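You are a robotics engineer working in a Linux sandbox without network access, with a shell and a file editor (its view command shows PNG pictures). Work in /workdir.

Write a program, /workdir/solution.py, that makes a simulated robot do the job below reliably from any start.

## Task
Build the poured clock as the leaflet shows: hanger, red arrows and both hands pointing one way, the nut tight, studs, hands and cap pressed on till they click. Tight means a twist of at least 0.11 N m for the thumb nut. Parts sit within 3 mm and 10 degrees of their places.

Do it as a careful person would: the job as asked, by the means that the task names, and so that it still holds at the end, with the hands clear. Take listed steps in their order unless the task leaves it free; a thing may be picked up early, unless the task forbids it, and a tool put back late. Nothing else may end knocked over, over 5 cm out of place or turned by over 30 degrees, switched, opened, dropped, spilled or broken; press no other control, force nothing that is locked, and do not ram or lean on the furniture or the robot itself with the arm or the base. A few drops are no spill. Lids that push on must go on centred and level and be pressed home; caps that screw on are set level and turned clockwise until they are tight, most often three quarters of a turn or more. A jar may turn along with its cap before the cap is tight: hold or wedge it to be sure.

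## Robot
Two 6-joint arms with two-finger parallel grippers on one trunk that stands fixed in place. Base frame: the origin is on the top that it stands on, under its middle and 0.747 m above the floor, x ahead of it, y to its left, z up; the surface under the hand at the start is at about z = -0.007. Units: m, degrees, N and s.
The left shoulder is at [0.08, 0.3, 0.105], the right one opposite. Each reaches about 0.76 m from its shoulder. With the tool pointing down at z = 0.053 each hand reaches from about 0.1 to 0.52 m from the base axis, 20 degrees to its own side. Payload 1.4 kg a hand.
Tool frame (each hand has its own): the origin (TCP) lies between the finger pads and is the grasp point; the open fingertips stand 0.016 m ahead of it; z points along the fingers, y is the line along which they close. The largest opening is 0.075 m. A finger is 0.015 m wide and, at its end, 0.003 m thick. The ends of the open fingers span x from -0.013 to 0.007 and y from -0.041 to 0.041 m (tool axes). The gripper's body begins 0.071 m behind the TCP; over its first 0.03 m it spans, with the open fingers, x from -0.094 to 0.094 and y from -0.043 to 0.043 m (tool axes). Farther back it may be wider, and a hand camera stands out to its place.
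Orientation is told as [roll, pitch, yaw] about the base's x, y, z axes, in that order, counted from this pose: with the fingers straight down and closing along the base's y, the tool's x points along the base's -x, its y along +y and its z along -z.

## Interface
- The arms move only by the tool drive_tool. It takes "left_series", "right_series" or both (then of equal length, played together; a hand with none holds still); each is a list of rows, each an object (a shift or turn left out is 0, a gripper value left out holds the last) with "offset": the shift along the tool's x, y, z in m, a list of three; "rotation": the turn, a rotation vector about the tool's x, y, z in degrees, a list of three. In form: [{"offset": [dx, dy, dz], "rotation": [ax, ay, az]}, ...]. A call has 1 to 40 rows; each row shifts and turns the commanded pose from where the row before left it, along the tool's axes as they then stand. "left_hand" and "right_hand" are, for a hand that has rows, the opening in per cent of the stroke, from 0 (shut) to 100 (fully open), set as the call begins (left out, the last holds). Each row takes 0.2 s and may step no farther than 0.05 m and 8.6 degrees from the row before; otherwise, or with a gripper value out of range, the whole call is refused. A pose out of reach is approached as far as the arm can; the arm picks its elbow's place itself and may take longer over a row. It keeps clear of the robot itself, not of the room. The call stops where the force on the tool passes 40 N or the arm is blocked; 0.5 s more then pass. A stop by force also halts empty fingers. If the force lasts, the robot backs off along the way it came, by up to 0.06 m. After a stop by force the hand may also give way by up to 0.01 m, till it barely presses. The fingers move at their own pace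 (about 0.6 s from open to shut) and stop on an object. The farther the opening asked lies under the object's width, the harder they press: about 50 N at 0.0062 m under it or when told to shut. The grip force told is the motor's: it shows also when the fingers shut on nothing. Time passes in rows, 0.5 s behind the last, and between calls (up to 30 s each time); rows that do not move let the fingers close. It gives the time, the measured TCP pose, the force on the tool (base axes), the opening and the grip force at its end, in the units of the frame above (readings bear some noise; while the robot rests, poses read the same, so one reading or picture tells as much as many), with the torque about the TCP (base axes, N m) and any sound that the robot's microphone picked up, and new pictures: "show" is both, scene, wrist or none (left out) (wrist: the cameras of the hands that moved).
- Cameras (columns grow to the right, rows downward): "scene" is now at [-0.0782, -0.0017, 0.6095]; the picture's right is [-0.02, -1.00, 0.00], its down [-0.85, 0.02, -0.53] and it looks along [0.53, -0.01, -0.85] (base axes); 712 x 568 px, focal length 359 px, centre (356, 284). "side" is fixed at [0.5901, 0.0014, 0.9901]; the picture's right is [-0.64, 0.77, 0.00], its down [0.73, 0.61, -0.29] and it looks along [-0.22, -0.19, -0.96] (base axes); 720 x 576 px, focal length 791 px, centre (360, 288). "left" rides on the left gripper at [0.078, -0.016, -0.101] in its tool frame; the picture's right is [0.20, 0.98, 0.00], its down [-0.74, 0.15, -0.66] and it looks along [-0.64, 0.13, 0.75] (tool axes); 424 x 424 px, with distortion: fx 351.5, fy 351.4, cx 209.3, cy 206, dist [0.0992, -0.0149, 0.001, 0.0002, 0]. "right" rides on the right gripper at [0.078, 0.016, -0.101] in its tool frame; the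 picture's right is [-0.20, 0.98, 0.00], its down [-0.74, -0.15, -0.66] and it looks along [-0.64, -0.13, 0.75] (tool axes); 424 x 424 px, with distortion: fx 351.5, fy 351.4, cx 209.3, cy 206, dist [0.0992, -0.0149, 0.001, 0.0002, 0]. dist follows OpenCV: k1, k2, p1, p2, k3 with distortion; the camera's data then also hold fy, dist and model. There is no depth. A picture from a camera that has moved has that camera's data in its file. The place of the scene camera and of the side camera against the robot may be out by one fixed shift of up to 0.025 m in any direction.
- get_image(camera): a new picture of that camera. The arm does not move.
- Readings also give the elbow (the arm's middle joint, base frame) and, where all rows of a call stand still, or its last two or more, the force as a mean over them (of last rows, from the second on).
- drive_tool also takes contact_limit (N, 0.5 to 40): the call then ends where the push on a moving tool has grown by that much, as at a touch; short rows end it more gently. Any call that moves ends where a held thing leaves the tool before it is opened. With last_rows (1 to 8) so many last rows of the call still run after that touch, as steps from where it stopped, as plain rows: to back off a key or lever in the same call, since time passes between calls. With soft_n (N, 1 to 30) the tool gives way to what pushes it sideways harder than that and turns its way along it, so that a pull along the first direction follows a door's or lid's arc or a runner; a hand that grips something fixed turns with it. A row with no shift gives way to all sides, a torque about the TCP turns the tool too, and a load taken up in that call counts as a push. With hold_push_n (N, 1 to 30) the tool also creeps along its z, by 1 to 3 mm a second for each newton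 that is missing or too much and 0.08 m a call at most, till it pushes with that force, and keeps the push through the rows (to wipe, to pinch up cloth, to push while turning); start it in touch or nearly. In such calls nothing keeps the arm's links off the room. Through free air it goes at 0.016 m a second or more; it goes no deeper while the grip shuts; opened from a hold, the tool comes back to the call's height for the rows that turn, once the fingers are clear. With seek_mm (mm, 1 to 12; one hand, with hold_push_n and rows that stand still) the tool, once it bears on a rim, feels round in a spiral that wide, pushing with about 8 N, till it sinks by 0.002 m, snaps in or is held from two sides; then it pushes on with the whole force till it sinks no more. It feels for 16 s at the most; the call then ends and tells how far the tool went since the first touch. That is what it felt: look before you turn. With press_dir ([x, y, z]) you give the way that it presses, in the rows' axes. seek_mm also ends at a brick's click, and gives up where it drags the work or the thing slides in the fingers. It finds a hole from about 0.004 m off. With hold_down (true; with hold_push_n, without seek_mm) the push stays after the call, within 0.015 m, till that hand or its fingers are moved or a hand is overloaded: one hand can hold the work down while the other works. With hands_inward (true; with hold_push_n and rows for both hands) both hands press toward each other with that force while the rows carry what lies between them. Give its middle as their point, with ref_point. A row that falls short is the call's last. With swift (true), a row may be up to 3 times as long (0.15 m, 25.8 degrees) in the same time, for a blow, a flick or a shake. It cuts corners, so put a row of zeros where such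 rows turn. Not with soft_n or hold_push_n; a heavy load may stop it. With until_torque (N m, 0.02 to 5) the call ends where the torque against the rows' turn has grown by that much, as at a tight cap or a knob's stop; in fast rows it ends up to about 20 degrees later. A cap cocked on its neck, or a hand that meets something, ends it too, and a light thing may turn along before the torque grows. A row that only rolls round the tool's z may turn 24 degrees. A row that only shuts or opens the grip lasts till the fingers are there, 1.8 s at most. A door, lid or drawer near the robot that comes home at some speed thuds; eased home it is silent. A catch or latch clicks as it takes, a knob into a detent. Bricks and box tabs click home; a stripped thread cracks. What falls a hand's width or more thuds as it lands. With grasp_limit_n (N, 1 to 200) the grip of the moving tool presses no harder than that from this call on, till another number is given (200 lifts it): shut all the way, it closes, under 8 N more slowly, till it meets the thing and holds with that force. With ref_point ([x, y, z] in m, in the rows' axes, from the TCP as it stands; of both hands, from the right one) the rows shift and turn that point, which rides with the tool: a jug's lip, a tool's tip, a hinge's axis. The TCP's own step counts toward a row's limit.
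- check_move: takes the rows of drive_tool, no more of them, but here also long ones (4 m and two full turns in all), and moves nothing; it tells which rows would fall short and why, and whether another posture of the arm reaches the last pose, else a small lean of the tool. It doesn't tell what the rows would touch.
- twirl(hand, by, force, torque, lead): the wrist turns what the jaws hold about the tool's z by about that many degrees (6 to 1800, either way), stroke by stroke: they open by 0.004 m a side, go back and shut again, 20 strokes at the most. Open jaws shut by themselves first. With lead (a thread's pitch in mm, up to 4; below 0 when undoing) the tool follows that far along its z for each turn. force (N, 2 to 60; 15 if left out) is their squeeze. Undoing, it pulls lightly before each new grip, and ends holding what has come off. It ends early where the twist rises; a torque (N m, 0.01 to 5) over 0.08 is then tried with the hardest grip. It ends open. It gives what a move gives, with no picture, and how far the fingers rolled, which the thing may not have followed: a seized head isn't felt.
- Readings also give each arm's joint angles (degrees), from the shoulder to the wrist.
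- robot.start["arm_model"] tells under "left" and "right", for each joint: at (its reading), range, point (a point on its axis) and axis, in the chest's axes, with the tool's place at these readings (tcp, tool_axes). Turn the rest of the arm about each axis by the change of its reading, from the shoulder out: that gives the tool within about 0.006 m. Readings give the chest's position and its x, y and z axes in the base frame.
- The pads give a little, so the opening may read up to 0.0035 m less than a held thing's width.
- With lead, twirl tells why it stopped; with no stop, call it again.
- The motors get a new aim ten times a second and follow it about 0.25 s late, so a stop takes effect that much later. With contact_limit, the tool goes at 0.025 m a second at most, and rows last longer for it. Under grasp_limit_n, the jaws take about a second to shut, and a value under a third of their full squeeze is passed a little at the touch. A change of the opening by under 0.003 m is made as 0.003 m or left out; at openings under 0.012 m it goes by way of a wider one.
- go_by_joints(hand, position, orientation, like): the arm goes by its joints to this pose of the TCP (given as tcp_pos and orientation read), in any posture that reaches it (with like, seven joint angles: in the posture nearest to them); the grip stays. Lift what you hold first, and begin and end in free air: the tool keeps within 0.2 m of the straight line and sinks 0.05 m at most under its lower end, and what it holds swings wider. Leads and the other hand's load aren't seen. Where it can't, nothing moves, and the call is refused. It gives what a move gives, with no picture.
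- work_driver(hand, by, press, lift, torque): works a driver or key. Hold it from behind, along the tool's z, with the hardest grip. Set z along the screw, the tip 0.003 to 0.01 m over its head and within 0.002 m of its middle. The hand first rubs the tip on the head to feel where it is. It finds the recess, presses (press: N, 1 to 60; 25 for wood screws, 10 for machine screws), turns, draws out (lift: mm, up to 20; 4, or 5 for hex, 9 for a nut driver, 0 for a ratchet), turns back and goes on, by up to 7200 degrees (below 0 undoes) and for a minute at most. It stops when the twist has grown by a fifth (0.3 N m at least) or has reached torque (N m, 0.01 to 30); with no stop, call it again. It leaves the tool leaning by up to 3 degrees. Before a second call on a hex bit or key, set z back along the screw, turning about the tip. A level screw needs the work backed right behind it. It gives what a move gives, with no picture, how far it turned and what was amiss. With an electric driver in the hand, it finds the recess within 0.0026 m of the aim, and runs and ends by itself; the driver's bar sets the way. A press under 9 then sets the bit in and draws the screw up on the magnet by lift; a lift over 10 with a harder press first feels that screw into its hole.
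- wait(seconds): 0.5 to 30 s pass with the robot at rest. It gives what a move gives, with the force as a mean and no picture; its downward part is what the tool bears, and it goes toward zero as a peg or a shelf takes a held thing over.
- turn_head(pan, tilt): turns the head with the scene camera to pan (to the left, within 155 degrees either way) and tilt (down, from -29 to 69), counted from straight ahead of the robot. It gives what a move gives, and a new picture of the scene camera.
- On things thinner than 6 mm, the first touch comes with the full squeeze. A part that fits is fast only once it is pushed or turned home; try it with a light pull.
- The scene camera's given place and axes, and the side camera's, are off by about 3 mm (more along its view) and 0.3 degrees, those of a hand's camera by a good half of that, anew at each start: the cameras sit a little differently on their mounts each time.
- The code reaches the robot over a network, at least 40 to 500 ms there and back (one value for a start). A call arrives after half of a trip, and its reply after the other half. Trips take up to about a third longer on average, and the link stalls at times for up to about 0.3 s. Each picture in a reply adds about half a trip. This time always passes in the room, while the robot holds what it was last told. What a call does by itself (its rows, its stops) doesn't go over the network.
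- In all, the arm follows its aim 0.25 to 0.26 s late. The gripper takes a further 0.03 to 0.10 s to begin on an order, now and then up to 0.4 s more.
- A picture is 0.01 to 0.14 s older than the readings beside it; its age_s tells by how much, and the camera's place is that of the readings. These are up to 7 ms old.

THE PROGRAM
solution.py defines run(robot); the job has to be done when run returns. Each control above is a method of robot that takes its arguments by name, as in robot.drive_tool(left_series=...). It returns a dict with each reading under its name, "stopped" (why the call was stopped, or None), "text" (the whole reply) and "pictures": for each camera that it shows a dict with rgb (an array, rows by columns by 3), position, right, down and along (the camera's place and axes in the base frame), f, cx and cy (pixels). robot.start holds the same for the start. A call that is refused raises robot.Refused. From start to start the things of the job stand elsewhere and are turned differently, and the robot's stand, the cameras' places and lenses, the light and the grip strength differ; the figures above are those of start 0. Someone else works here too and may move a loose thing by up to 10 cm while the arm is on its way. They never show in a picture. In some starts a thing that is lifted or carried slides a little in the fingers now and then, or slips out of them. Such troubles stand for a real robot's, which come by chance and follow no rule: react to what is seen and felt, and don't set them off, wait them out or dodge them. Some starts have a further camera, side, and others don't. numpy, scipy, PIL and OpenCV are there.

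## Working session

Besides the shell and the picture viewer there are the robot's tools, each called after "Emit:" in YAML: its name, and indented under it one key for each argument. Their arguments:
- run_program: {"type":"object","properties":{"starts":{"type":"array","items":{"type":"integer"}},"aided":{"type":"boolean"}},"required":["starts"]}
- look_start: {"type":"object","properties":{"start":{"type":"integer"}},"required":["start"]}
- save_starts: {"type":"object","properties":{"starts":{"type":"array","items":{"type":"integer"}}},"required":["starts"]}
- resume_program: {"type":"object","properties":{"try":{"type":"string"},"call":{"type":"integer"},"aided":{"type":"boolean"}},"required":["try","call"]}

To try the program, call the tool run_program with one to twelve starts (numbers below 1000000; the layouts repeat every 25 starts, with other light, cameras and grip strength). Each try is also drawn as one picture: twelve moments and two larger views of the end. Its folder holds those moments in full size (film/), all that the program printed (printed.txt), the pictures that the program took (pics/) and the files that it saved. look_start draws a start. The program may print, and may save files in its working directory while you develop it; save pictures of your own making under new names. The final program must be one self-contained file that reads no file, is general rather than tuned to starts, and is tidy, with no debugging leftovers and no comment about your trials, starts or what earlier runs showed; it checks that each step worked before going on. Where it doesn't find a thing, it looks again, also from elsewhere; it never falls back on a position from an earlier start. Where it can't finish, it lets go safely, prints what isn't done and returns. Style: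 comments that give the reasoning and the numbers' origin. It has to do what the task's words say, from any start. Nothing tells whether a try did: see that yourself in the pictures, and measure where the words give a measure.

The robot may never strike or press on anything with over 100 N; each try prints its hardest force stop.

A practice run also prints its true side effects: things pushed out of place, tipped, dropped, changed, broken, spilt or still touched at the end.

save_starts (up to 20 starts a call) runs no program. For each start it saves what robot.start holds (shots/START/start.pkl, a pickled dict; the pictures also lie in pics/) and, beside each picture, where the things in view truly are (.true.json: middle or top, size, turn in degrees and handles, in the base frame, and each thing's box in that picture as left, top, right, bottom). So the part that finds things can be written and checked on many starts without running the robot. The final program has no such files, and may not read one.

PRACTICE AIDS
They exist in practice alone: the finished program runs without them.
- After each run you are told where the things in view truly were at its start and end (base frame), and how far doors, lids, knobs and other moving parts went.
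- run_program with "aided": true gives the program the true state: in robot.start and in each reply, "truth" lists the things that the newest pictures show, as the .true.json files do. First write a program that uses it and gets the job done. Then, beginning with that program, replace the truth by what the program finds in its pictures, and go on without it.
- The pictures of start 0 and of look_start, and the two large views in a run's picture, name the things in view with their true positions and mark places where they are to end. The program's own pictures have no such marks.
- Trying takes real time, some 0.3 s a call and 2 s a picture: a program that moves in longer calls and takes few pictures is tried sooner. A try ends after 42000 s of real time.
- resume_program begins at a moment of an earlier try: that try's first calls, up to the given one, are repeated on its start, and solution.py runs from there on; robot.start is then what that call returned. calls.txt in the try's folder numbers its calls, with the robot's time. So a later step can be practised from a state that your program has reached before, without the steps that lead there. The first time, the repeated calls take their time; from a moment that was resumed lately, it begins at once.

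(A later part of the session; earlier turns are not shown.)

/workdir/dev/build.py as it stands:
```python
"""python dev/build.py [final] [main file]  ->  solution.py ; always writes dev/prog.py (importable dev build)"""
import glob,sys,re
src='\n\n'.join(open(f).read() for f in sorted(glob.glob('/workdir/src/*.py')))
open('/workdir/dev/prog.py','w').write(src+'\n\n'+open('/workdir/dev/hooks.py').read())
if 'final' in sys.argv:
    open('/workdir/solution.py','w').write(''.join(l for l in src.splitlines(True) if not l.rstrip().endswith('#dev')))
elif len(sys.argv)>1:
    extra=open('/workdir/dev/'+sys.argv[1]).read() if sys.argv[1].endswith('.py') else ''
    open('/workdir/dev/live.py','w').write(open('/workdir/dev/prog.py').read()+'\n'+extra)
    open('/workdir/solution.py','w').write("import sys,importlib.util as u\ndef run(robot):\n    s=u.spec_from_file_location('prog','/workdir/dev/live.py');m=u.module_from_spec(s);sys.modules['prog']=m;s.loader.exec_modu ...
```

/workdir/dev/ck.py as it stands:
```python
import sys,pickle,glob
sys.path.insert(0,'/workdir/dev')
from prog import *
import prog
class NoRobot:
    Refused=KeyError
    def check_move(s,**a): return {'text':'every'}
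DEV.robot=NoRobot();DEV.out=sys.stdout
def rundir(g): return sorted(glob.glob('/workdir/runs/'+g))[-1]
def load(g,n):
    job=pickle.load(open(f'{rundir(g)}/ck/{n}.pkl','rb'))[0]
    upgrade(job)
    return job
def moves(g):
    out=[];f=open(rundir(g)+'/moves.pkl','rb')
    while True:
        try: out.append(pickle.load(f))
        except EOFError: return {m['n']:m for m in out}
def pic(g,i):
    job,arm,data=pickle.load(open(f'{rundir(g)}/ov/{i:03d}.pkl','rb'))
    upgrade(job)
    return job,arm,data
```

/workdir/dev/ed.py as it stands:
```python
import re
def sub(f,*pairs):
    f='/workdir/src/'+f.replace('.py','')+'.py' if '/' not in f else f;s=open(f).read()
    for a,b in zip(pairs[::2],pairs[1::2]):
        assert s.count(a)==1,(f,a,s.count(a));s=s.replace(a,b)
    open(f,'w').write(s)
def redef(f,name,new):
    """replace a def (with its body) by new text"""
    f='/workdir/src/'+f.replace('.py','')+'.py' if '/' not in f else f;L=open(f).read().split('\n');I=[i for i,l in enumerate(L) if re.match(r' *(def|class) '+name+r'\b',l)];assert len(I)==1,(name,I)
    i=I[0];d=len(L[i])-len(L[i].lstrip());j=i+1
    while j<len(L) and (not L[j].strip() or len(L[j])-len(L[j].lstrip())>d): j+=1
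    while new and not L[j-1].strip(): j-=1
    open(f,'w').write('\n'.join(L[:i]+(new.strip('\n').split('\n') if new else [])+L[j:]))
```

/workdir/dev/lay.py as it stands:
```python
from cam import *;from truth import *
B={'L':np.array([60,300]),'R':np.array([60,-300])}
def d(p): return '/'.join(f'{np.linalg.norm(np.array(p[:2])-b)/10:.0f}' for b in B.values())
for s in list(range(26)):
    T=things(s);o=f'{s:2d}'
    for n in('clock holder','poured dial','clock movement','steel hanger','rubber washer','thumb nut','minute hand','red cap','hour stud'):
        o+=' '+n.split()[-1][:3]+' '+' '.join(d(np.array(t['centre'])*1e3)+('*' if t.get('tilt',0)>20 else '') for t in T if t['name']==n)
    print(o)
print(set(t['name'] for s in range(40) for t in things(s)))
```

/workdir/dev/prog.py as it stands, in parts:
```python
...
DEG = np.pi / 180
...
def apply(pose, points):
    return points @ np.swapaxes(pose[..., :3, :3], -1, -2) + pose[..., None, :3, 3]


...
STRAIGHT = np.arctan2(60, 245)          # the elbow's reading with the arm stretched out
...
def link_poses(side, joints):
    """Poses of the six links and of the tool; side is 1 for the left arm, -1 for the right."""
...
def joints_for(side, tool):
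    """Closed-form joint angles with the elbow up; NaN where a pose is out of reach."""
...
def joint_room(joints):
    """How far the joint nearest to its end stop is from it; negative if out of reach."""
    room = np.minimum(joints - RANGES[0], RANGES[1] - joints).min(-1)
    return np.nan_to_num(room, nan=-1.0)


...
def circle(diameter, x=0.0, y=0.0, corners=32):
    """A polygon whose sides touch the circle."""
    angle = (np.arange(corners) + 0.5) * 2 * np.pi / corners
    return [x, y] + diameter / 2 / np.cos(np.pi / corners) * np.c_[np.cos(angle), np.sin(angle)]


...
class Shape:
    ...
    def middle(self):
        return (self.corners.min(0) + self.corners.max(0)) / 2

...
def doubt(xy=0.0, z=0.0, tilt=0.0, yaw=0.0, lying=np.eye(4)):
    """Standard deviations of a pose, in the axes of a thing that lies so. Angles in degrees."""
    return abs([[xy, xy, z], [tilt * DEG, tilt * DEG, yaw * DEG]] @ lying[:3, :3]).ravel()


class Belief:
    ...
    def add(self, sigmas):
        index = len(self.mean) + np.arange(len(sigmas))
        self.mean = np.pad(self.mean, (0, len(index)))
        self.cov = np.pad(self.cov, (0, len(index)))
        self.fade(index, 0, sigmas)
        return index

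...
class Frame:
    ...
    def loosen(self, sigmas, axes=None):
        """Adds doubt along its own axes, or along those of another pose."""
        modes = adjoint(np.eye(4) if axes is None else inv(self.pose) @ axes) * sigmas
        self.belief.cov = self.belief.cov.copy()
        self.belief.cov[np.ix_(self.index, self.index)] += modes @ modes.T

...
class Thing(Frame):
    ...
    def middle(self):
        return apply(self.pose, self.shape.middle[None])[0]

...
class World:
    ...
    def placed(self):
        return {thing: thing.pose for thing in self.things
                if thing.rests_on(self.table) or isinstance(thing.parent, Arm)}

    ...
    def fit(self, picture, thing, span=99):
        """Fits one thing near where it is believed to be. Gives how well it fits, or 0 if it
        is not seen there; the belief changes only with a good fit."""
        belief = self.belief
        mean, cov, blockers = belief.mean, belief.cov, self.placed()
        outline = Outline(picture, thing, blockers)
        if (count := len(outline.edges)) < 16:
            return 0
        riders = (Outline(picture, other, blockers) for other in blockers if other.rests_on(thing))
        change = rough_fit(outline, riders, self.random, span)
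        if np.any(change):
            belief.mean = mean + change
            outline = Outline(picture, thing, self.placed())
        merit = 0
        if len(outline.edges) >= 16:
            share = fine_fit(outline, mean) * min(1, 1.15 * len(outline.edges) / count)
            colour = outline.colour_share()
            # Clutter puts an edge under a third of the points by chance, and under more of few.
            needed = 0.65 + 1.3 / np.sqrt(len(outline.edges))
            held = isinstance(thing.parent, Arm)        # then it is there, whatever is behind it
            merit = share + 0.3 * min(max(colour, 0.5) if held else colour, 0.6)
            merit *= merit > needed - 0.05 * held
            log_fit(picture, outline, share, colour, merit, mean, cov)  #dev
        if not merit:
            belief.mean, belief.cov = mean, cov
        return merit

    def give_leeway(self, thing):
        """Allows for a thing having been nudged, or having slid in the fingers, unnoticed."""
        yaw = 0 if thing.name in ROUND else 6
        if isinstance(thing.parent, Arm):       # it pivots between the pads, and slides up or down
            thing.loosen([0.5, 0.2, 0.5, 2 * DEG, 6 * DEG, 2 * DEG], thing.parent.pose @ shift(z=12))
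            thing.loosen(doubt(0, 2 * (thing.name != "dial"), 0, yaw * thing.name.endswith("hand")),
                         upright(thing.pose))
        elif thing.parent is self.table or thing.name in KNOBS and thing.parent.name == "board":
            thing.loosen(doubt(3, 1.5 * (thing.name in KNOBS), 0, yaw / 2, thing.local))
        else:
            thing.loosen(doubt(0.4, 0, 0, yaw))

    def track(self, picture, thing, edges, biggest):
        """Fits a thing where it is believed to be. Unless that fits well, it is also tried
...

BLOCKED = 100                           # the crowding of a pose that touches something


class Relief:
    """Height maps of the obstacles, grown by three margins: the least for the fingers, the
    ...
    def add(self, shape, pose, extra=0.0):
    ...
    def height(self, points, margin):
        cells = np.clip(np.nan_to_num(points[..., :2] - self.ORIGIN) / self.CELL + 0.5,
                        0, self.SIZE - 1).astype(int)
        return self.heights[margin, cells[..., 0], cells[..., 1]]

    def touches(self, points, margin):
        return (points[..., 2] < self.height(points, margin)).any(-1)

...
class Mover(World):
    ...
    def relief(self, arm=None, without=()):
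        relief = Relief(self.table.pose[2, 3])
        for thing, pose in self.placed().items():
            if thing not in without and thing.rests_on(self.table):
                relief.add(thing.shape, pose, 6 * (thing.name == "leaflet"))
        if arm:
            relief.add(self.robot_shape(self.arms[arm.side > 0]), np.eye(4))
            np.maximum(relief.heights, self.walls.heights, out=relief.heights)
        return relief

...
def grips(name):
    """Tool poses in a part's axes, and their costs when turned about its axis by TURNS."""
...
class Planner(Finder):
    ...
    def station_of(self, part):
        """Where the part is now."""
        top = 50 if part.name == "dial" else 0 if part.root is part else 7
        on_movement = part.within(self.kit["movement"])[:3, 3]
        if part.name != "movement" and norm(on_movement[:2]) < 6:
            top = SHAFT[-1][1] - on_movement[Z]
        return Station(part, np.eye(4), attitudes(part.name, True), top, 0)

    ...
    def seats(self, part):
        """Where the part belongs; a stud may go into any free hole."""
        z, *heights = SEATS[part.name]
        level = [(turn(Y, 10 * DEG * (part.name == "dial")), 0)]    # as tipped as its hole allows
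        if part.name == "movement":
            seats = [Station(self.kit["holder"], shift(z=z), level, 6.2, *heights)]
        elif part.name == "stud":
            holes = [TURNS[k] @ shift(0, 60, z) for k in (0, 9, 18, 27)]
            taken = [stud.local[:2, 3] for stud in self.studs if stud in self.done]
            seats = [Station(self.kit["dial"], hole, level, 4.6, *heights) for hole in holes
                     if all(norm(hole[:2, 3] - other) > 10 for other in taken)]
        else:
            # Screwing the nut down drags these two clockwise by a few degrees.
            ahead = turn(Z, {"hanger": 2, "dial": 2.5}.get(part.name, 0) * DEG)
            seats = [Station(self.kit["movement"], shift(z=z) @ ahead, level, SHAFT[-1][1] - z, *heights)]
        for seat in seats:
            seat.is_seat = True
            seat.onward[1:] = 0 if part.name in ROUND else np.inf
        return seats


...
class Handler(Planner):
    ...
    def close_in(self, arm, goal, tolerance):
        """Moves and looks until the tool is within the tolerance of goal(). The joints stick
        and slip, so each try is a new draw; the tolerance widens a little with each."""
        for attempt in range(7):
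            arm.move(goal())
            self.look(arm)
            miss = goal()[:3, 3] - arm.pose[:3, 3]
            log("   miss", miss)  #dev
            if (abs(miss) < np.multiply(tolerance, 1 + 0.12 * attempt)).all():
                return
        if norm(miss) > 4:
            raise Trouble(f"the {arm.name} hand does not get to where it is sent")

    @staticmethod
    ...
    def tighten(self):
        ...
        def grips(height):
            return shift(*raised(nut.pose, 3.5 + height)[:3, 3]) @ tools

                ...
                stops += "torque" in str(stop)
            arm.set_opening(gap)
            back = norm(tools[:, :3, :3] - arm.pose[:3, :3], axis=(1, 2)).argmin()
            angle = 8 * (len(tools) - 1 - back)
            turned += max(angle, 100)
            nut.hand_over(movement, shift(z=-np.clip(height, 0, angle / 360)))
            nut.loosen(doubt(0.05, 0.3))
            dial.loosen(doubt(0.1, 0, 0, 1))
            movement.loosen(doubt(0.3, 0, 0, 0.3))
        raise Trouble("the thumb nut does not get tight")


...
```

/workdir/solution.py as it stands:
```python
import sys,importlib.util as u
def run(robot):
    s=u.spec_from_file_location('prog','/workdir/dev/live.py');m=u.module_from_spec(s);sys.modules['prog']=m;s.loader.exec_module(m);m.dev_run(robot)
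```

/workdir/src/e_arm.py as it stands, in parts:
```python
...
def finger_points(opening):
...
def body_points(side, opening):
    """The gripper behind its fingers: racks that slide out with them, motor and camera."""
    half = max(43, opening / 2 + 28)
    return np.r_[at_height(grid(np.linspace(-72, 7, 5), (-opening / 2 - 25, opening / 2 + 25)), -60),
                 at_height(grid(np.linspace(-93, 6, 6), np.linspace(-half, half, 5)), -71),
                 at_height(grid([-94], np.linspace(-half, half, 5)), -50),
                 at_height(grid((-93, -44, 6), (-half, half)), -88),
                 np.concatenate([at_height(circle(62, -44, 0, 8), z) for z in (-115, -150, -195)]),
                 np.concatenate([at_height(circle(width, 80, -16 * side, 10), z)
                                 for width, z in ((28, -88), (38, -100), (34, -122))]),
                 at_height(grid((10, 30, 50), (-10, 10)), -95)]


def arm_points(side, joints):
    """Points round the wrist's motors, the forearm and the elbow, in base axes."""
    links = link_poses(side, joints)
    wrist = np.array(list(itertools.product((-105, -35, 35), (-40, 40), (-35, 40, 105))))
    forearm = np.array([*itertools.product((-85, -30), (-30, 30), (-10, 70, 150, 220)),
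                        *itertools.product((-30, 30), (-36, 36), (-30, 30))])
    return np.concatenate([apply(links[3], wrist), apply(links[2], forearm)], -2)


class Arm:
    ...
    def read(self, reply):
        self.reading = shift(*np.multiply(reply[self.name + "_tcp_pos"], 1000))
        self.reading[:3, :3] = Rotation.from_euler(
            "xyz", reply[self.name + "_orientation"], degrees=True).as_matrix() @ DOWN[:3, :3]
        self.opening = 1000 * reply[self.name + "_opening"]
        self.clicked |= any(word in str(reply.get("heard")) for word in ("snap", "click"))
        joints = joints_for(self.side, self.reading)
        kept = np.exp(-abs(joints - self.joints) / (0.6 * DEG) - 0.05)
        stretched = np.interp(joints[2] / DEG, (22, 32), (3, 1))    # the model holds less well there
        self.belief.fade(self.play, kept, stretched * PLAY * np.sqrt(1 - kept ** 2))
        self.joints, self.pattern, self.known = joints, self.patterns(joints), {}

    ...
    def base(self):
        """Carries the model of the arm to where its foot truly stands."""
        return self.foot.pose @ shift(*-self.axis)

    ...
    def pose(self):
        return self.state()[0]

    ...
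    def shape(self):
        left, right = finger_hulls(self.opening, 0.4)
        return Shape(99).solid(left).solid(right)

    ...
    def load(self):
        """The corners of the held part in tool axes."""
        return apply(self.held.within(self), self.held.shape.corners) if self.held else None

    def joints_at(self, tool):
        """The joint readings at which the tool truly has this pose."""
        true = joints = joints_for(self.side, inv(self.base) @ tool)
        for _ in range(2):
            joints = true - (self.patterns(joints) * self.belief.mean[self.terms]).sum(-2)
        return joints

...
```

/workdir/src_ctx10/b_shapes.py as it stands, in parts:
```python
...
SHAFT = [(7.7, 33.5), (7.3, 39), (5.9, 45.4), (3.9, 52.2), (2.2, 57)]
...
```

View /workdir/v/a.png

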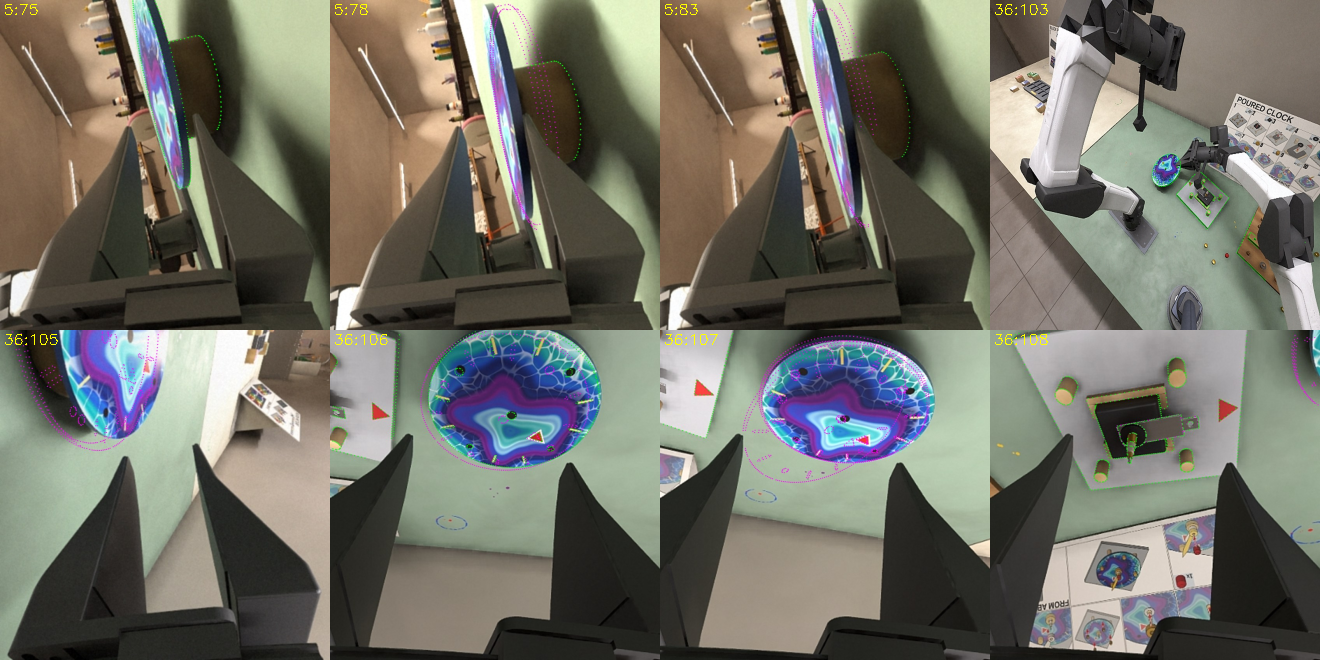

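```bash
cd /workdir/dev; ./E <<'X'
from ck import *
j,arm,data=pic('062_start5',77);M=moves('062_start5')
print((arm.joints/DEG).round(),(M[236]['cmd']/DEG).round(),(M[238]['cmd']/DEG).round(),(M[238]['q']/DEG).round())
L=arm.base@link_poses(arm.side,arm.true_joints)
for k in range(2,7): print(k,L[k][:3,3].round())
m=j.kit['movement'];top=(m.pose@[0,0,SHAFT[-1][1],1]);print('shaft',top,[ (inv(L[k])@top)[:3].round() for k in (2,3,4,6)])
for t,p in j.placed().items():
    if t.name in('leaflet','holder'):
        c=apply(p,t.shape.corners);print(t.name,c.min(0).round(),c.max(0).round())
        if t.name=='leaflet': print(c.round())
X
ls ../runs/062_start5/film | head -20; cat ../src/b_shapes.py | sed -n '95,261p'
```

```text
[  49.   59.   76.  -26.  -55. -112.] [  50.   61.   76.  -26.  -55. -112.] [  51.   61.   77.  -26.  -55. -112.] [  49.   59.   76.  -26.  -55. -111.]
2 [ 219. -114.  240.]
3 [361.  45. 107.]
4 [407.  98.  82.]
5 [407.  98.  82.]
6 [403. 267.  53.]
shaft [352.56  48.27  62.23   1.  ] [array([-27.,   9., 274.]), array([43.,  9., 11.]), array([ 43.,  57., -27.]), array([-113.,   18., -193.])]
holder [231. -57.  -7.] [451. 160.  26.]
leaflet [ 497. -184.  -12.] [718. 248. 261.]
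[[ 523.  248.   -6.]
 [ 497. -171.   -0.]
 [ 632. -180.   -4.]
 [ 659.  239.  -10.]
 [ 665.  243.  255.]
 [ 638. -177.  261.]
 [ 640. -177.  261.]
 [ 667.  243.  255.]
 [ 523.  248.   -6.]
 [ 497. -171.   -0.]
 [ 691. -184.   -6.]
 [ 718.  236.  -12.]
 [ 523.  248.   -3.]
 [ 497. -171.    3.]
 [ 633. -180.   -1.]
 [ 659.  239.   -7.]]
00_0s.png
01_64s.png
02_108s.png
03_200s.png
04_397s.png
05_432s.png
06_487s.png
07_550s.png
08_765s.png
09_1060s.png
10_1180s.png
11_1346s.png

    def arrow(self, half_width, base, tip, z, weight):
        outline = np.array([[-half_width, base], [half_width, base], [0, tip]])
        return self.mark(outline, z).colour(RED, 0.3 * outline + 0.7 * outline.mean(0), z, weight)


# All sizes below were measured by fitting these shapes to close pictures of the kit.
# Each thing's origin is under its axis, and its arrow or tip points along +y.

def holder_shape():
    shape = Shape(4).prism(box(-85, 85, -75, 100), 0, 11.7).arrow(11.8, 80.4, 97.1, 12, 0.5)
    bracket = [(34.7, -34.7), (34.7, 34.7), (14.1, 34.7), (14.1, 28.8),
               (28.8, 28.8), (28.8, -28.8), (14.1, -28.8), (14.1, -34.7)]
    for sx in (-1, 1):
        shape.mark(np.multiply(bracket, [sx, 1]), 18.2)
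        bars = [box(sx * 28.8, sx * 34.7, -34.7, 34.7)]
        for sy in (-1, 1):
            shape.prism(circle(13.7, sx * 46.1, sy * 46.1), 12, 33)
            bars.append(box(sx * 14.1, sx * 28.8, sy * 28.8, sy * 34.7))
        for bar in bars:
            shape.solid(np.r_[at_height(bar, 12), at_height(bar, 18.2)])
    plate = np.r_[grid((-73, 73), (-63, -25, 12, 50, 88)), grid((-30, 30), (-63, 88)), [[0, 62]]]
    around = np.r_[grid((-99, 99), (-55, 12, 80)), grid((-65, 0, 65), (-89, 114))]
    return shape.colour(GREY, plate, 12).colour(GREY, around, 12, -0.7)


def board_shape():
    shape = Shape(4).prism(box(-90, 90, -110, 110), 0, 7.6).prism(box(-80, 80, -42, -18), 8, 18)
    for y in (20, 50):
        shape.prism(box(-19.9, 79.7, y - 3.8, y + 3.8), 8, 17.7)
    for x in (-60, -20, 20, 60):
        shape.mark(circle(6.6, x, -30, 16), 18)
    for name in ("hanger", "rubber washer", "steel washer", "thumb nut"):
        for diameter, top in ((12, 17.7), (6, 24.5)):           # a pedestal and its peg
            outline = circle(diameter, *ON_BOARD[name][:2], 8)
            shape.solid(np.r_[at_height(outline, 8), at_height(outline, top)])
    wood = np.r_[grid((-80, 80), (-100, -60, 0, 60, 100)), grid((-30, 25), (-55, 0, 100))]
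    around = np.r_[grid((-104, 104), (-90, 0, 90)), grid((-70, 0, 70), (-124, 124))]
    return shape.colour(WOOD, wood, 8).colour(WOOD, around, 8, -0.7)


def dial_shape():
    shape = Shape(3).prism(circle(150, corners=96), 0, 5).mark(circle(8.6), 5)
    for hour in range(12):
        outline = box(-1.2, 1.2, 56.9, 69.2) if hour % 3 else circle(6.5, 0, 60, 24)
        shape.mark(outline @ turn(Z, hour * 30 * DEG)[:2, :2], 5)
    shape.colour(BLUE, np.r_[circle(125, corners=12), circle(40, corners=5)], 5)
    shape.colour(BLUE, circle(178, corners=12), 5, -0.7).colour(BLUE, [0, 37.5], 5, -0.3)
    shape.colour(GOLD, circle(124, corners=12) @ turn(Z, 15 * DEG)[:2, :2], 5, 0.01)
    return shape.arrow(6.1, 33.1, 46, 5, 0.5)


def movement_shape():
    def square(inset):                  # 56 mm wide; chamfers stand in for its rounded edges
        corners = circle(2 * (2.75 - inset), corners=8)
        return corners + 25.25 * np.sign(corners)

    shape = Shape(2).loft([(square(inset), z, False)
                           for inset, z in ((1.8, 0), (0, 1.8), (0, 15.3), (1.8, 17.1))])
    for (_, z0), (diameter, z1) in zip([(0, 17.2)] + SHAFT, SHAFT):
        shape.prism(circle(diameter, corners=16), z0, z1, False)
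    shape.colour(DARK, np.r_[grid((-20, 20), (-20, 0, 20)), [[0, -20]]], 17.1)
    shape.colour(GOLD, [0, 0], 25, 0.01)
    return shape.colour(DARK, circle(104, corners=10), 10, -1).arrow(7.4, 16, 26.5, 17.2, 0.8)


def washer_shape(diameter, height, kind):
    shape = Shape(1).prism(circle(diameter, corners=48), 0, height, False)
    shape.bore(8.6, height).colour(kind, circle(diameter / 2 + 4.3, corners=8), height)
    return shape.colour(kind, circle(diameter + 12, corners=8), height / 2, -0.7)


def nut_shape():
    shape = Shape(1).prism(circle(22.5, corners=48), 0, 8).mark(circle(8.5), 8)
    return shape.colour(GOLD, circle(16, corners=8), 8).colour(GOLD, circle(40, corners=8), 4, -0.7)


def hanger_shape():
    shape = Shape(1.5).prism(box(-11, 11, -12, 46), 0, 1.2, False)
    shape.prism(box(-5.9, 5.9, 46, 60), 0, 1.2, False)
    shape.bore(8.6, 1.2).bore(5.3, 1.2, 0, 53)
    shape.colour(GREY, grid((-7, 7), (-7, 10, 25, 40)), 1.2)
    return shape.colour(GREY, grid((-17, 17), (-7, 10, 25, 40)), 0, -0.7)


def hand_shape(hole, half_width, widest, length, kind):
    blade = [(3, 6), (half_width, widest), (0, length), (-half_width, widest), (-3, 6)]
    shape = Shape(1.5).prism(circle(15), 0, 6.5).mark(circle(hole, corners=24), 6.5)
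    shape.prism(np.array(blade), 0, 1.3, False)
    along = np.linspace(12, 0.87 * length, 5)
    shape.colour(kind, grid([0], along), 1.3, 0.6).colour(kind, circle(10, corners=6), 6.5, 0.4)
    return shape.colour(kind, grid((-13, 13), along), 0, -0.7)


def knob_shape(profile, kind):
    """A stud or the cap: 12 mm wide and round."""
    top = profile[-1][1]
    shape = Shape(1).lathe(profile).colour(kind, circle(5, corners=6), top)
    shape.colour(kind, circle(10, corners=6), profile[0][1])
    return shape.colour(kind, circle(30, corners=8), top - 5, -0.7)


def leaflet_shape():
    """An A3 sheet that leans back on its foot; the origin is under its front edge."""
    foot, top = box(-210, 210, 0, 136), box(-210, 210, 134, 136)
    shape = Shape(6).loft([(foot, 0, False), (top, 265, False)])
    shape.solid(np.r_[at_height(box(-210, 210, 0, 195), 0), at_height(foot, 3)])
    for part in (0.07, 0.36, 0.65, 0.94):
        y, z = [134 * part - 1], 265 * part
        shape.colour(PAPER, grid(np.linspace(-195, 195, 7), y), z, 0.25)
        shape.colour(PAPER, grid((-232, 232), y), z, -0.08)
    shape.colour(PAPER, grid((-150, 0, 150), [145]), 287, -0.2)
    return shape.colour(TABLE, grid(np.linspace(-195, 195, 7), [-14]), 0, 0.4)


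def finger_outline(opening):
    """Lines of both fingers that their camera sees against the background, in tool axes."""
    lines = ([(6, 0, 13.8), (-3.2, 0, 13.8)],
             [(-4.23, 0, 13.8), (-20.4, 0.29, -4), (-36.4, 1.4, -22), (-51.55, 2.5, -38)],
             [(7, 2.92, 13), (7.1, 7.52, -13.2), (7.2, 20.7, -45)],
             [(7, 0.4, 13.8), (7, 2.2, 13.8)])
    shape = Shape(1.5)
    for side, line in itertools.product((-1, 1), lines):
        points = np.add(line, [0, opening / 2, 0]) * [1, side, 1]
        for start, end in zip(points, points[1:]):
            shape.line(start, end, (1, 0, 0), (1, 0, 0))
    return shape


# The movement's shaft from the thread up to the pin: diameter and height of each step.
SHAFT = [(7.7, 33.5), (7.3, 39), (5.9, 45.4), (3.9, 52.2), (2.2, 57)]
# Where the parts lie on the parts board, 18 mm over its underside: x, y and turn.
ON_BOARD = {"hanger": (-60, 30, 0), "rubber washer": (-60, -85, 0),
            "steel washer": (-10, -85, 0), "thumb nut": (40, -85, 0),
            "hour hand": (5, 88, np.pi), "minute hand": (55, 88, np.pi)}
SHAPES = {
    "holder": holder_shape(), "board": board_shape(), "dial": dial_shape(),
    "movement": movement_shape(), "leaflet": leaflet_shape(), "hanger": hanger_shape(),
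    "puck": Shape(3).prism(circle(76, corners=64), 0, 35).colour(WOOD, circle(50, corners=8), 35),
    "rubber washer": washer_shape(24, 3, DARK), "steel washer": washer_shape(20, 1.6, GREY),
    "thumb nut": nut_shape(),
    "hour hand": hand_shape(6, 6.4, 27.7, 40, GREY),
    "minute hand": hand_shape(4.2, 4.4, 47.6, 68, GOLD),
    "stud": knob_shape([(12, 4.6), (12, 12.2), (11.1, 13.3), (9, 13.7)], GOLD)
    .lathe([(3.5, 0), (6, 1.8), (6, 4.6)]),
    "cap": knob_shape([(12, 0), (12, 9), (6, 12.2)], RED),
}
KNOBS = ("stud", "cap")
ROUND = KNOBS + ("rubber washer", "steel washer", "thumb nut")
PRESSED = KNOBS + ("hour hand", "minute hand")
# The leaflet's steps in their order. For each part: the height of its seat on what takes it
# (the nut's is the top of the thread), the height over that below which it has passed every
# edge on which it can catch, and the height at which the hand aims.
SEATS = {"movement": (12, 2.5, -2), "hanger": (17.1, 9, 4.5), "rubber washer": (18.3, 11, 5),
         "dial": (21.2, 15, 12.5), "steel washer": (26.2, 7, 4), "thumb nut": (33.5, 2.8, -2),
         "stud": (0.4, 2.4, -3), "hour hand": (39, 4, -2), "minute hand": (45.4, 4.2, -2),
         "cap": (52.2, 2.5, -3)}
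NUT_DOWN = 27.7                         # the nut's height on the movement when it is tight


def resting_poses(thing):
    """How a thing can rest on a level face: upright, and a knob also on its side or head."""
    if thing.name not in KNOBS:
        return [np.eye(4)]
    height = thing.shape.corners[:, Z].max()
    return [np.eye(4), shift(z=6) @ turn(Y, np.pi / 2) @ shift(z=-height / 2),
            shift(z=height) @ turn(Y, np.pi)]
```

```bash
cd /workdir/dev; grep -B19 -m1 TROUBLE ../runs/062_start20/log.txt | cut -c1-150; grep "TRUE stud \[ 7" ../runs/062_start20/log.txt | cut -c1-150; ./E lay.py | cut -c1-200
```

```text
  c549 r 4r at [ 529.4 -263.4   56.9] lag [ 3.3 -0.3  4.8] F [-3. -1. -2.] op 10.4   
  c550 r 3r at [ 529.9 -262.4   57.3] lag [0.2 0.5 0.2] F [-0.  1.  0.] op 25.2 {'right_hand': 33.333333333333336}  
  c551 r 7r at [ 530.3 -261.7   92.4] lag [ 0.2 -0.1  5. ] F [-1. -1. -1.] op 25.2   
   p182:  boar(149 0.91 0.7 m0.4) dial(92 0.88 0.8 m3.6) minu(80 0.81 0.8 m0.5) minu(81 0.79 0.8 m0.4) hour(61 0.75 0.7 m0.6) hour(61 0.75 0.8 m0.7) s
   TRUE stud [ 533. -264.   39.] z [32. 46.] yaw 106.0 tilt 0 | est [ 532.9 -262.3   40.2] yaw -30.1 tilt 0.0
== put stud call 552 real 1122s cpu 58s
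plan stud right lean 44 way 30 tip 13 cost 21.4 pick 19.9 1 stations
  c553 r 13r at [ 724.4 -495.9   51.8] lag [ 0.6 -2.2 -0.7] F [-3.  1. -0.] op 31.3 {'right_hand': 41.333333333333336}  
   p183:  boar(50 0.94 0.7 m0.7) stud(46 0.98 0.9 m2.0) minu(34 0.97 0.9 m0.8)
  c555 r 3r at [ 723.9 -493.3   30.7] lag [-0.7 -3.2 -3.6] F [ 7. -2.  0.] op 23.2 {'right_hand': 30.666666666666668}  
   p184:  boar(89 0.83 0.5 m1.5) boar(89 0.83 0.5 m1.5) minu(64 0.86 0.9 m1.6) stud(46 0.91 0.3 m0.6) stud(47 0.98 0.2 m0.5)
  c557 r 2r at [ 724.1 -496.6   22.6] lag [-1.2 -1.  -5.4] F [-1.  1.  1.] op 23.2   
   p185:  boar(94 0.79 0.7 m1.1) boar(95 0.81 0.7 m1.1) minu(71 0.82 0.9 m1.0) minu(71 1.00 0.9 m0.5)* stud(47 0.94 0.2 m0.5) stud(45 0.93 0.2 m0.2)
   miss [-0.42  0.4  -1.4 ]
  c559 r 2r at [ 724.6 -495.    21.3] lag [-1.8 -1.  -4.6] F [-0.  1.  1.] op 23.2   
   p186:  boar(95 0.76 0.5 m1.1) boar(94 0.74 0.7 m1.0) minu(72 1.00 0.9 m1.5) stud(45 0.91 0.2 m0.5) stud(45 0.91 0.2 m0.2)
   miss [-0.31  0.48  0.29]
  c561 r 2r at [ 724.9 -495.8   21.8] lag [-1.7 -0.8 -8. ] F [-1.  0.  1.] op 23.2   
  c562 r 3r at [ 726.8 -496.4   22.4] lag [-2.6  1.2 -3.9] F [ 7. -3.  0.] op 7.8 {'grasp_limit_n': 15, 'right_hand': 0.0}  
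TROUBLE the fingers did not close on the stud
   TRUE stud [ 731. -499.    6.] z [-1. 12.] yaw -61.0 tilt 0 | est [ 733.4 -495.2    4.2] yaw 0.0 tilt 0.0
   TRUE stud [ 741. -496.    5.] z [-2. 12.] yaw -68.0 tilt 92 | est [ 740.5 -495.1    5.6] yaw 23.5 tilt 90.0
   TRUE stud [ 741. -496.    5.] z [-2. 12.] yaw -68.0 tilt 92 | est [ 741.4 -494.3    5.7] yaw 23.4 tilt 90.0
   TRUE stud [ 741. -496.    5.] z [-2. 12.] yaw -68.0 tilt 92 | est [ 743.1 -494.3    5.6] yaw 23.5 tilt 90.1
   TRUE stud [ 741. -496.    5.] z [-2. 12.] yaw -68.0 tilt 92 | est [ 742.7 -494.3    5.6] yaw 23.2 tilt 90.0
 0 hol 42/44 dia 39/29 mov 56/28 han 66/54 was 66/42 nut 76/47 han 78/60 cap 49/26 stu 85/58 75/39 80/50 59/36
 1 hol 32/50 dia 21/72 mov 22/40 han 44/30 was 42/20 nut 52/13 han 55/25 cap 13/50 stu 52/47 50/34* 30/33 61/17
 2 hol 39/59 dia 32/73 mov 18/47 han 52/48 was 44/35 nut 54/31 han 61/45 cap 26/51 stu 28/36 35/39 66/53 45/49
 3 hol 57/28 dia 34/33 mov 41/19 han 70/50 was 70/38 nut 80/45 han 82/56 cap  stu 68/55 59/47 79/63 85/44
 4 hol 70/50 dia 43/34 mov 84/39 han 87/58 was 89/50 nut 99/59 han 98/67 cap 66/17 stu 93/68 79/44 86/62 94/50
 5 hol 38/45 dia 30/69 mov 26/37 han 54/35 was 50/22 nut 59/19 han 65/34 cap 36/24 stu 59/28* 17/44 34/27 41/21
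 6 hol 61/32 dia 41/53 mov 42/21 han 77/32 was 73/20 nut 83/27 han 88/38 cap 52/42 stu 57/47 83/45 49/15 79/26
 7 hol 38/44 dia 22/60 mov 21/42 han 55/35 was 49/23 nut 58/19 han 65/33 cap 45/18 stu 42/23 54/15 57/46 66/19
 8 hol 40/52 dia 39/76 mov 22/48 han 59/47 was 49/35 nut 58/30 han 67/43 cap 49/44 stu 68/33 54/22 65/33 29/35
 9 hol 37/56 dia 23/42 mov 43/42 han 54/71 was 60/64 nut 69/73 han 65/81 cap 64/60 stu 74/81 77/79 51/67 76/73
10 hol 41/48 dia 37/71 mov 22/69 han 58/40 was 50/27 nut 59/23 han 67/37 cap  stu 34/35 53/16 43/21
11 hol 35/57 dia 29/71 mov 19/51 han 54/46 was 44/35 nut 52/29 han 62/41 cap 36/36 stu 70/42 53/22 28/41 31/36
12 hol 44/45 dia 42/73 mov 26/56 han 57/35 was 51/22 nut 60/19 han 67/33 cap 24/40 stu 58/31* 64/18 63/45 47/17
13 hol 37/43 dia 35/65 mov 29/31 han 55/37 was 47/25 nut 57/20 han 65/33 cap 25/55 stu 66/45 27/39 69/45 61/21
14 hol 28/46 dia 20/65 mov 23/37 han 51/34 was 44/24 nut 53/17 han 61/29 cap 44/50 stu 55/8 36/24 58/43 52/49
15 hol 62/41 dia 35/38 mov 60/26 han 79/55 was 82/47 nut 92/56 han 90/64 cap 54/15 stu 101/71 97/59 94/68
16 hol 37/54 dia 29/71 mov 28/42 han 62/49 was 54/36 nut 63/34 han 72/48 cap 39/39 stu 55/56 36/35 24/40 39/35
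17 hol 48/60 dia 29/41 mov 58/53 han 63/81 was 66/73 nut 76/81 han 75/90 cap  stu 78/90 53/78 63/69
18 hol 43/56 dia 33/73 mov 11/59 han 58/43 was 47/33 nut 54/26 han 65/37 cap 33/47 stu 20/46 30/34 38/44 34/41
19 hol 33/46 dia 22/64 mov 24/37 han 52/35 was 48/23 nut 58/19 han 63/33 cap 8/66 stu 54/29 34/30 43/21 68/43
20 hol 68/44 dia 41/36 mov 50/14 han 86/56 was 88/48 nut 98/58 han 97/65 cap 60/24 stu 81/60 57/32 104/70 84/59
21 hol 25/49 dia 30/70 mov 46/20 han 54/41 was 47/29 nut 56/24 han 64/37 cap 38/39 stu 53/20 64/46 65/31 44/48
22 hol 63/37 dia 41/27 mov 59/20 han 82/41 was 91/41 nut 99/51 han 92/53 cap 48/24 stu 70/27 98/56 105/64 84/35*
23 hol 25/42 dia 36/60 mov 53/18 han 68/33 was 62/19 nut 72/21 han 78/35 cap 56/26 stu 59/11 79/41
24 hol 36/46 dia 29/65 mov 29/36 han 49/30 was 42/22 nut 51/13 han 58/24 cap 15/58 stu 59/45 50/48 27/34
25 hol 36/50 dia 20/49 mov 33/31 han 56/38 was 48/27 nut 57/21 han 65/35 cap 27/38 stu 67/26 51/14 60/20 40/31
{'rubber washer', 'parts board', 'leaflet', 'minute hand', 'hour stud', 'steel washer', 'steel hanger', 'red cap', 'wooden puck', 'clock holder', 'thumb nut', 'hour hand', 'clock movement', 'poured di
```

```bash
cd /workdir/dev; cat > far.py <<'X'
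import glob,json,numpy as np,collections
R=collections.defaultdict(list)
for d in sorted(glob.glob('/workdir/shots/*'),key=lambda d:int(d.split('/')[-1])):
    s=int(d.split('/')[-1]);m=0
    for f in glob.glob(d+'/pics/*.true.json'):
        J=json.load(open(f));J=J if isinstance(J,list) else [v for v in J.values() if isinstance(v,list)][0]
        for o in J:
            if 'centre' in o and o['name'] not in('leaflet','parts board'): m=max(m,min(np.hypot(o['centre'][0]-.06,o['centre'][1]-y) for y in(.3,-.3)))
    R[s%25].append(f'{s}:{m*1000:.0f}')
for k in sorted(R): print(' '.join(R[k]),end=' | ')
X
python far.py
```

```text
0:597 25:382 50:597 | 1:465 26:465 | 2:532 27:532 | 3:626 28:626 | 4:679 29:679 | 5:378 30:378 | 6:465 31:465 | 7:460 32:527 57:527 82:527 1007:337 | 8:466 33:466 | 9:773 34:773 59:773 109:773 1009:773 | 10:413 35:413 | 11:458 36:392 | 12:451 37:451 | 13:454 38:686 | 14:487 39:576 | 15:706 40:706 | 16:551 41:471 | 17:780 42:680 67:856 117:680 1017:856 | 18:432 43:432 | 19:425 44:425 | 20:700 45:519 | 21:456 46:456 | 22:642 47:642 | 23:409 48:409 | 24:479 49:479 | 
```

```bash
cd /workdir/dev; ./E <<'X'
from ed import *
sub('e_arm',"""    wrist = np.array(list(itertools.product((-105, -35, 35), (-40, 40), (-35, 40, 105))))
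    forearm = np.array([*itertools.product((-85, -30), (-30, 30), (-10, 70, 150, 220)),
""","""    wrist = np.array([*itertools.product((-105, -35), (-40, 40), (-35, 40, 105)),
                      *itertools.product([40], (-39, -13, 13, 39), range(-35, 106, 28))])
    forearm = np.array([*itertools.product((-85, -30), (-30, 30), (-10, 70, 150, 220)),
""","for z in (-115, -150, -195)]","for z in (-115, -142, -169, -195)]")
sub('g_motion','''                relief.add(thing.shape, pose, 6 * (thing.name == "leaflet"))
''','''                relief.add(thing.shape, pose, EXTRA_ROOM.get(thing.name, 0))
''','''BLOCKED = 100                           # the crowding of a pose that touches something
''','''BLOCKED = 100                           # the crowding of a pose that touches something
# The leaflet is seen only from afar, and the shaft could slip between the arm's test points.
EXTRA_ROOM = {"leaflet": 6, "movement": (0, 8, 8)}
''')
sub('f_world','''        else:
            thing.loosen(doubt(0.4, 0, 0, yaw))
''','''        else:                                   # the holder's brackets keep the movement's turn
            thing.loosen(doubt(0.4, 0, 0, yaw * (thing.name != "movement")))
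''','''            merit = share + 0.3 * min(max(colour, 0.5) if held else colour, 0.6)
''','''            mirrors = thing.name == "hanger"
            merit = share + 0.3 * min(max(colour, 0.5) if held or mirrors else colour, 0.6)
''')
sub('j_handling','movement.loosen(doubt(0.3, 0, 0, 0.3))','movement.loosen(doubt(0.3))',
'''            if (abs(miss) < np.multiply(tolerance, 1 + 0.12 * attempt)).all():
                return
''','''            if (abs(miss) < np.multiply(tolerance, 1 + 0.12 * attempt)).all():
                return
            if arm.leant:
                break
''')
sub('e_arm','''        joints = joints_for(self.side, self.reading)
        kept''','''        self.leant = any(self.name in key and "leant" in key for key in reply)
        joints = joints_for(self.side, self.reading)
        kept''')
sub('i_planning','{"hanger": 2, "dial": 2.5}','{"hanger": 4, "dial": 3}')
X
python build.py; ls ../runs/062_start20/ck | sort -n | tail -4; ./E <<'X'
from ck import *
import time
n=max(int(f.split('/')[-1][:-4]) for f in glob.glob('/workdir/runs/062_start20/ck/*'))
j=load('062_start20',n);s=[s for s in j.studs if s not in j.done][0];arm=j.arms[1]
print(s.pose.round(2))
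tools,own=grips('stud');st=j.station_of(s);r=j.relief(arm,[s])
T=(st.parent.pose @ st.poses[:, None] @ st.tips @ tools[:, None, None]).reshape(-1,4,4)
q=arm.joints_at(T);room=np.minimum(joint_room(q),np.nan_to_num(q[:,2])-STRAIGHT);ok=room>3*DEG;print(len(T),ok.sum())
T=T[ok];q=q[ok]
f=r.touches(apply(T,finger_points(23)),0);b=r.touches(apply(T,body_points(-1,23)),1);a=r.touches(apply(arm.base,arm_points(-1,q)),1)
print((~f).sum(),(~b).sum(),(~a).sum(),(~f&~b).sum())
img=np.clip((r.heights[0]+5)*6,0,255).astype(np.uint8)[::-1,::-1].copy();c=((s.middle[:2]-Relief.ORIGIN)/2).astype(int);img=cv2.cvtColor(img,8);cv2.circle(img,(949-c[1],699-c[0]),3,(0,0,255),-1)
cv2.imwrite('/workdir/v/a.png',cv2.resize(img[80:560,430:850],None,fx=1.3,fy=1.3))
X
```

```text
552.pkl
562.pkl
572.pkl
582.pkl
[[  -0.     -0.39    0.92  736.37]
 [  -0.      0.92    0.39 -497.04]
 [  -1.      0.     -0.      5.59]
 [   0.      0.      0.      1.  ]]
42660 2202
7 22 815 0
```

View /workdir/v/a.png

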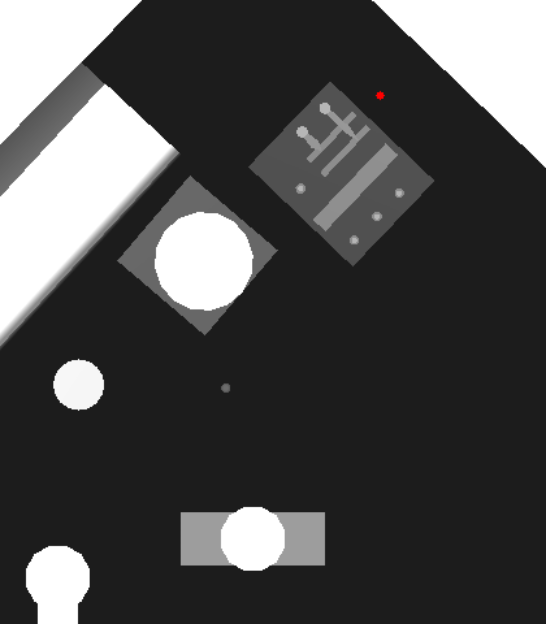

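```bash
cd /workdir/dev; ./E <<'X'
from ck import *
j=load('062_start20',552);s=[s for s in j.studs if s not in j.done][0];arm=j.arms[1]
print(norm(s.pose[:2,3]-arm.foot.pose[:2,3]),arm.foot.pose[:3,3],j.table.pose[2,3])
tools,own=grips('stud');st=j.station_of(s);r=j.relief(arm,[s])
TT=(st.parent.pose @ st.poses[:, None] @ st.tips @ tools[:33, None, None]);leans=np.r_[-40:40:4, 40:66:2];rolls=np.r_[0,-44:-7:6, 8:45:6]
B=body_points(-1,23)
for k in np.argsort(abs(rolls)):
    T=TT[:,:,k].reshape(-1,4,4);q=arm.joints_at(T);room=np.minimum(joint_room(q),np.nan_to_num(q[:,2])-STRAIGHT);ok=np.flatnonzero(room>3*DEG)
    if not len(ok): print(rolls[k],'none');continue
    P=apply(T[ok],B);c=P[...,2]-r.height(P,1);c0=P[...,2]-r.height(P,0);b=c.min(1).argmax();i=c[b].argmin()
    A=apply(arm.base,arm_points(-1,q[ok[b]]));F=apply(T[ok[b]],finger_points(23))
    print(rolls[k],'lean',leans[ok[b]//36],'clear',c[b].min().round(1),c0[b].min().round(1),B[i].round(),P[b,i].round(),(q[ok[b]]/DEG).round(),'arm',(A[:,2]-r.height(A,1)).min().round(),'fing',(F[:,2]-r.height(F,0)).min().round(1))
X
```

```text
707.4170568908977 [  52.66 -303.66    2.12] -0.30456854825202484
0 lean 56 clear -28.9 -18.0 [  99.   10. -100.] [ 600. -437.   -5.] [-15.  77.  21.  28.   4.  -0.] arm 86.0 fing 7.5
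-8 lean 56 clear -34.0 -25.9 [ 94.  21. -88.] [ 601. -478.  -10.] [-18.  75.  24.  26. -10. -19.] arm 85.0 fing 5.5
8 lean 56 clear -27.3 -17.9 [  99.   10. -100.] [ 601. -435.   -3.] [-17.  74.  26.  25.  -2.   5.] arm 85.0 fing 5.6
-14 lean 54 clear -31.1 -23.9 [ 94.  21. -88.] [ 601. -479.   -7.] [-16.  77.  21.  29.  -4. -23.] arm 86.0 fing 4.3
14 lean 54 clear -23.1 -18.3 [ 94.  11. -88.] [ 626. -417.    0.] [-17.  77.  21.  29.   3.  16.] arm 86.0 fing 4.3
20 lean 52 clear -13.9 -9.1 [ 94.  21. -88.] [ 646. -393.   10.] [-16.  76.  22.  29.   8.  27.] arm 86.0 fing 3.2
-20 lean 52 clear -20.9 -14.1 [  99.   10. -100.] [ 588. -514.    3.] [-16.  77.  21.  30.  -9. -34.] arm 86.0 fing 3.1
-26 lean 50 clear -14.8 -10.0 [ 94.  21. -88.] [ 599. -502.   -1.] [-15.  74.  28.  26.  -3. -38.] arm 83.0 fing 2.2
26 lean 50 clear -10.5 -2.8 [ 89.   4. -88.] [ 636. -409.   13.] [-18.  74.  27.  26.   2.  31.] arm 76.0 fing 2.2
32 lean 44 clear 0.3 5.5 [ 89.   4. -88.] [ 665. -385.   25.] [-16.  77.  21.  33.  13.  48.] arm 85.0 fing 1.4
-32 lean 48 clear -12.6 -7.8 [ 89.  28. -88.] [ 617. -559.    1.] [-20.  78.  18.  35. -27. -64.] arm 79.0 fing 1.4
-38 lean 36 clear 6.6 11.4 [ 89.  28. -88.] [ 610. -545.   20.] [-16.  77.  19.  36. -11. -66.] arm 84.0 fing 0.9
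38 lean 36 clear 11.4 16.2 [ 94.  11. -88.] [ 680. -376.   42.] [-17.  77.  19.  36.  10.  58.] arm 84.0 fing 0.9
-44 lean 24 clear 16.3 21.1 [-13.  36. -60.] [ 665. -457.   40.] [-14.  74.  25.  33.  -4. -74.] arm 79.0 fing 0.7
44 lean 24 clear 19.0 25.4 [-14. -43. -71.] [ 644. -478.   43.] [-17.  72.  29.  32.  12.  75.] arm 80.0 fing 0.7
```

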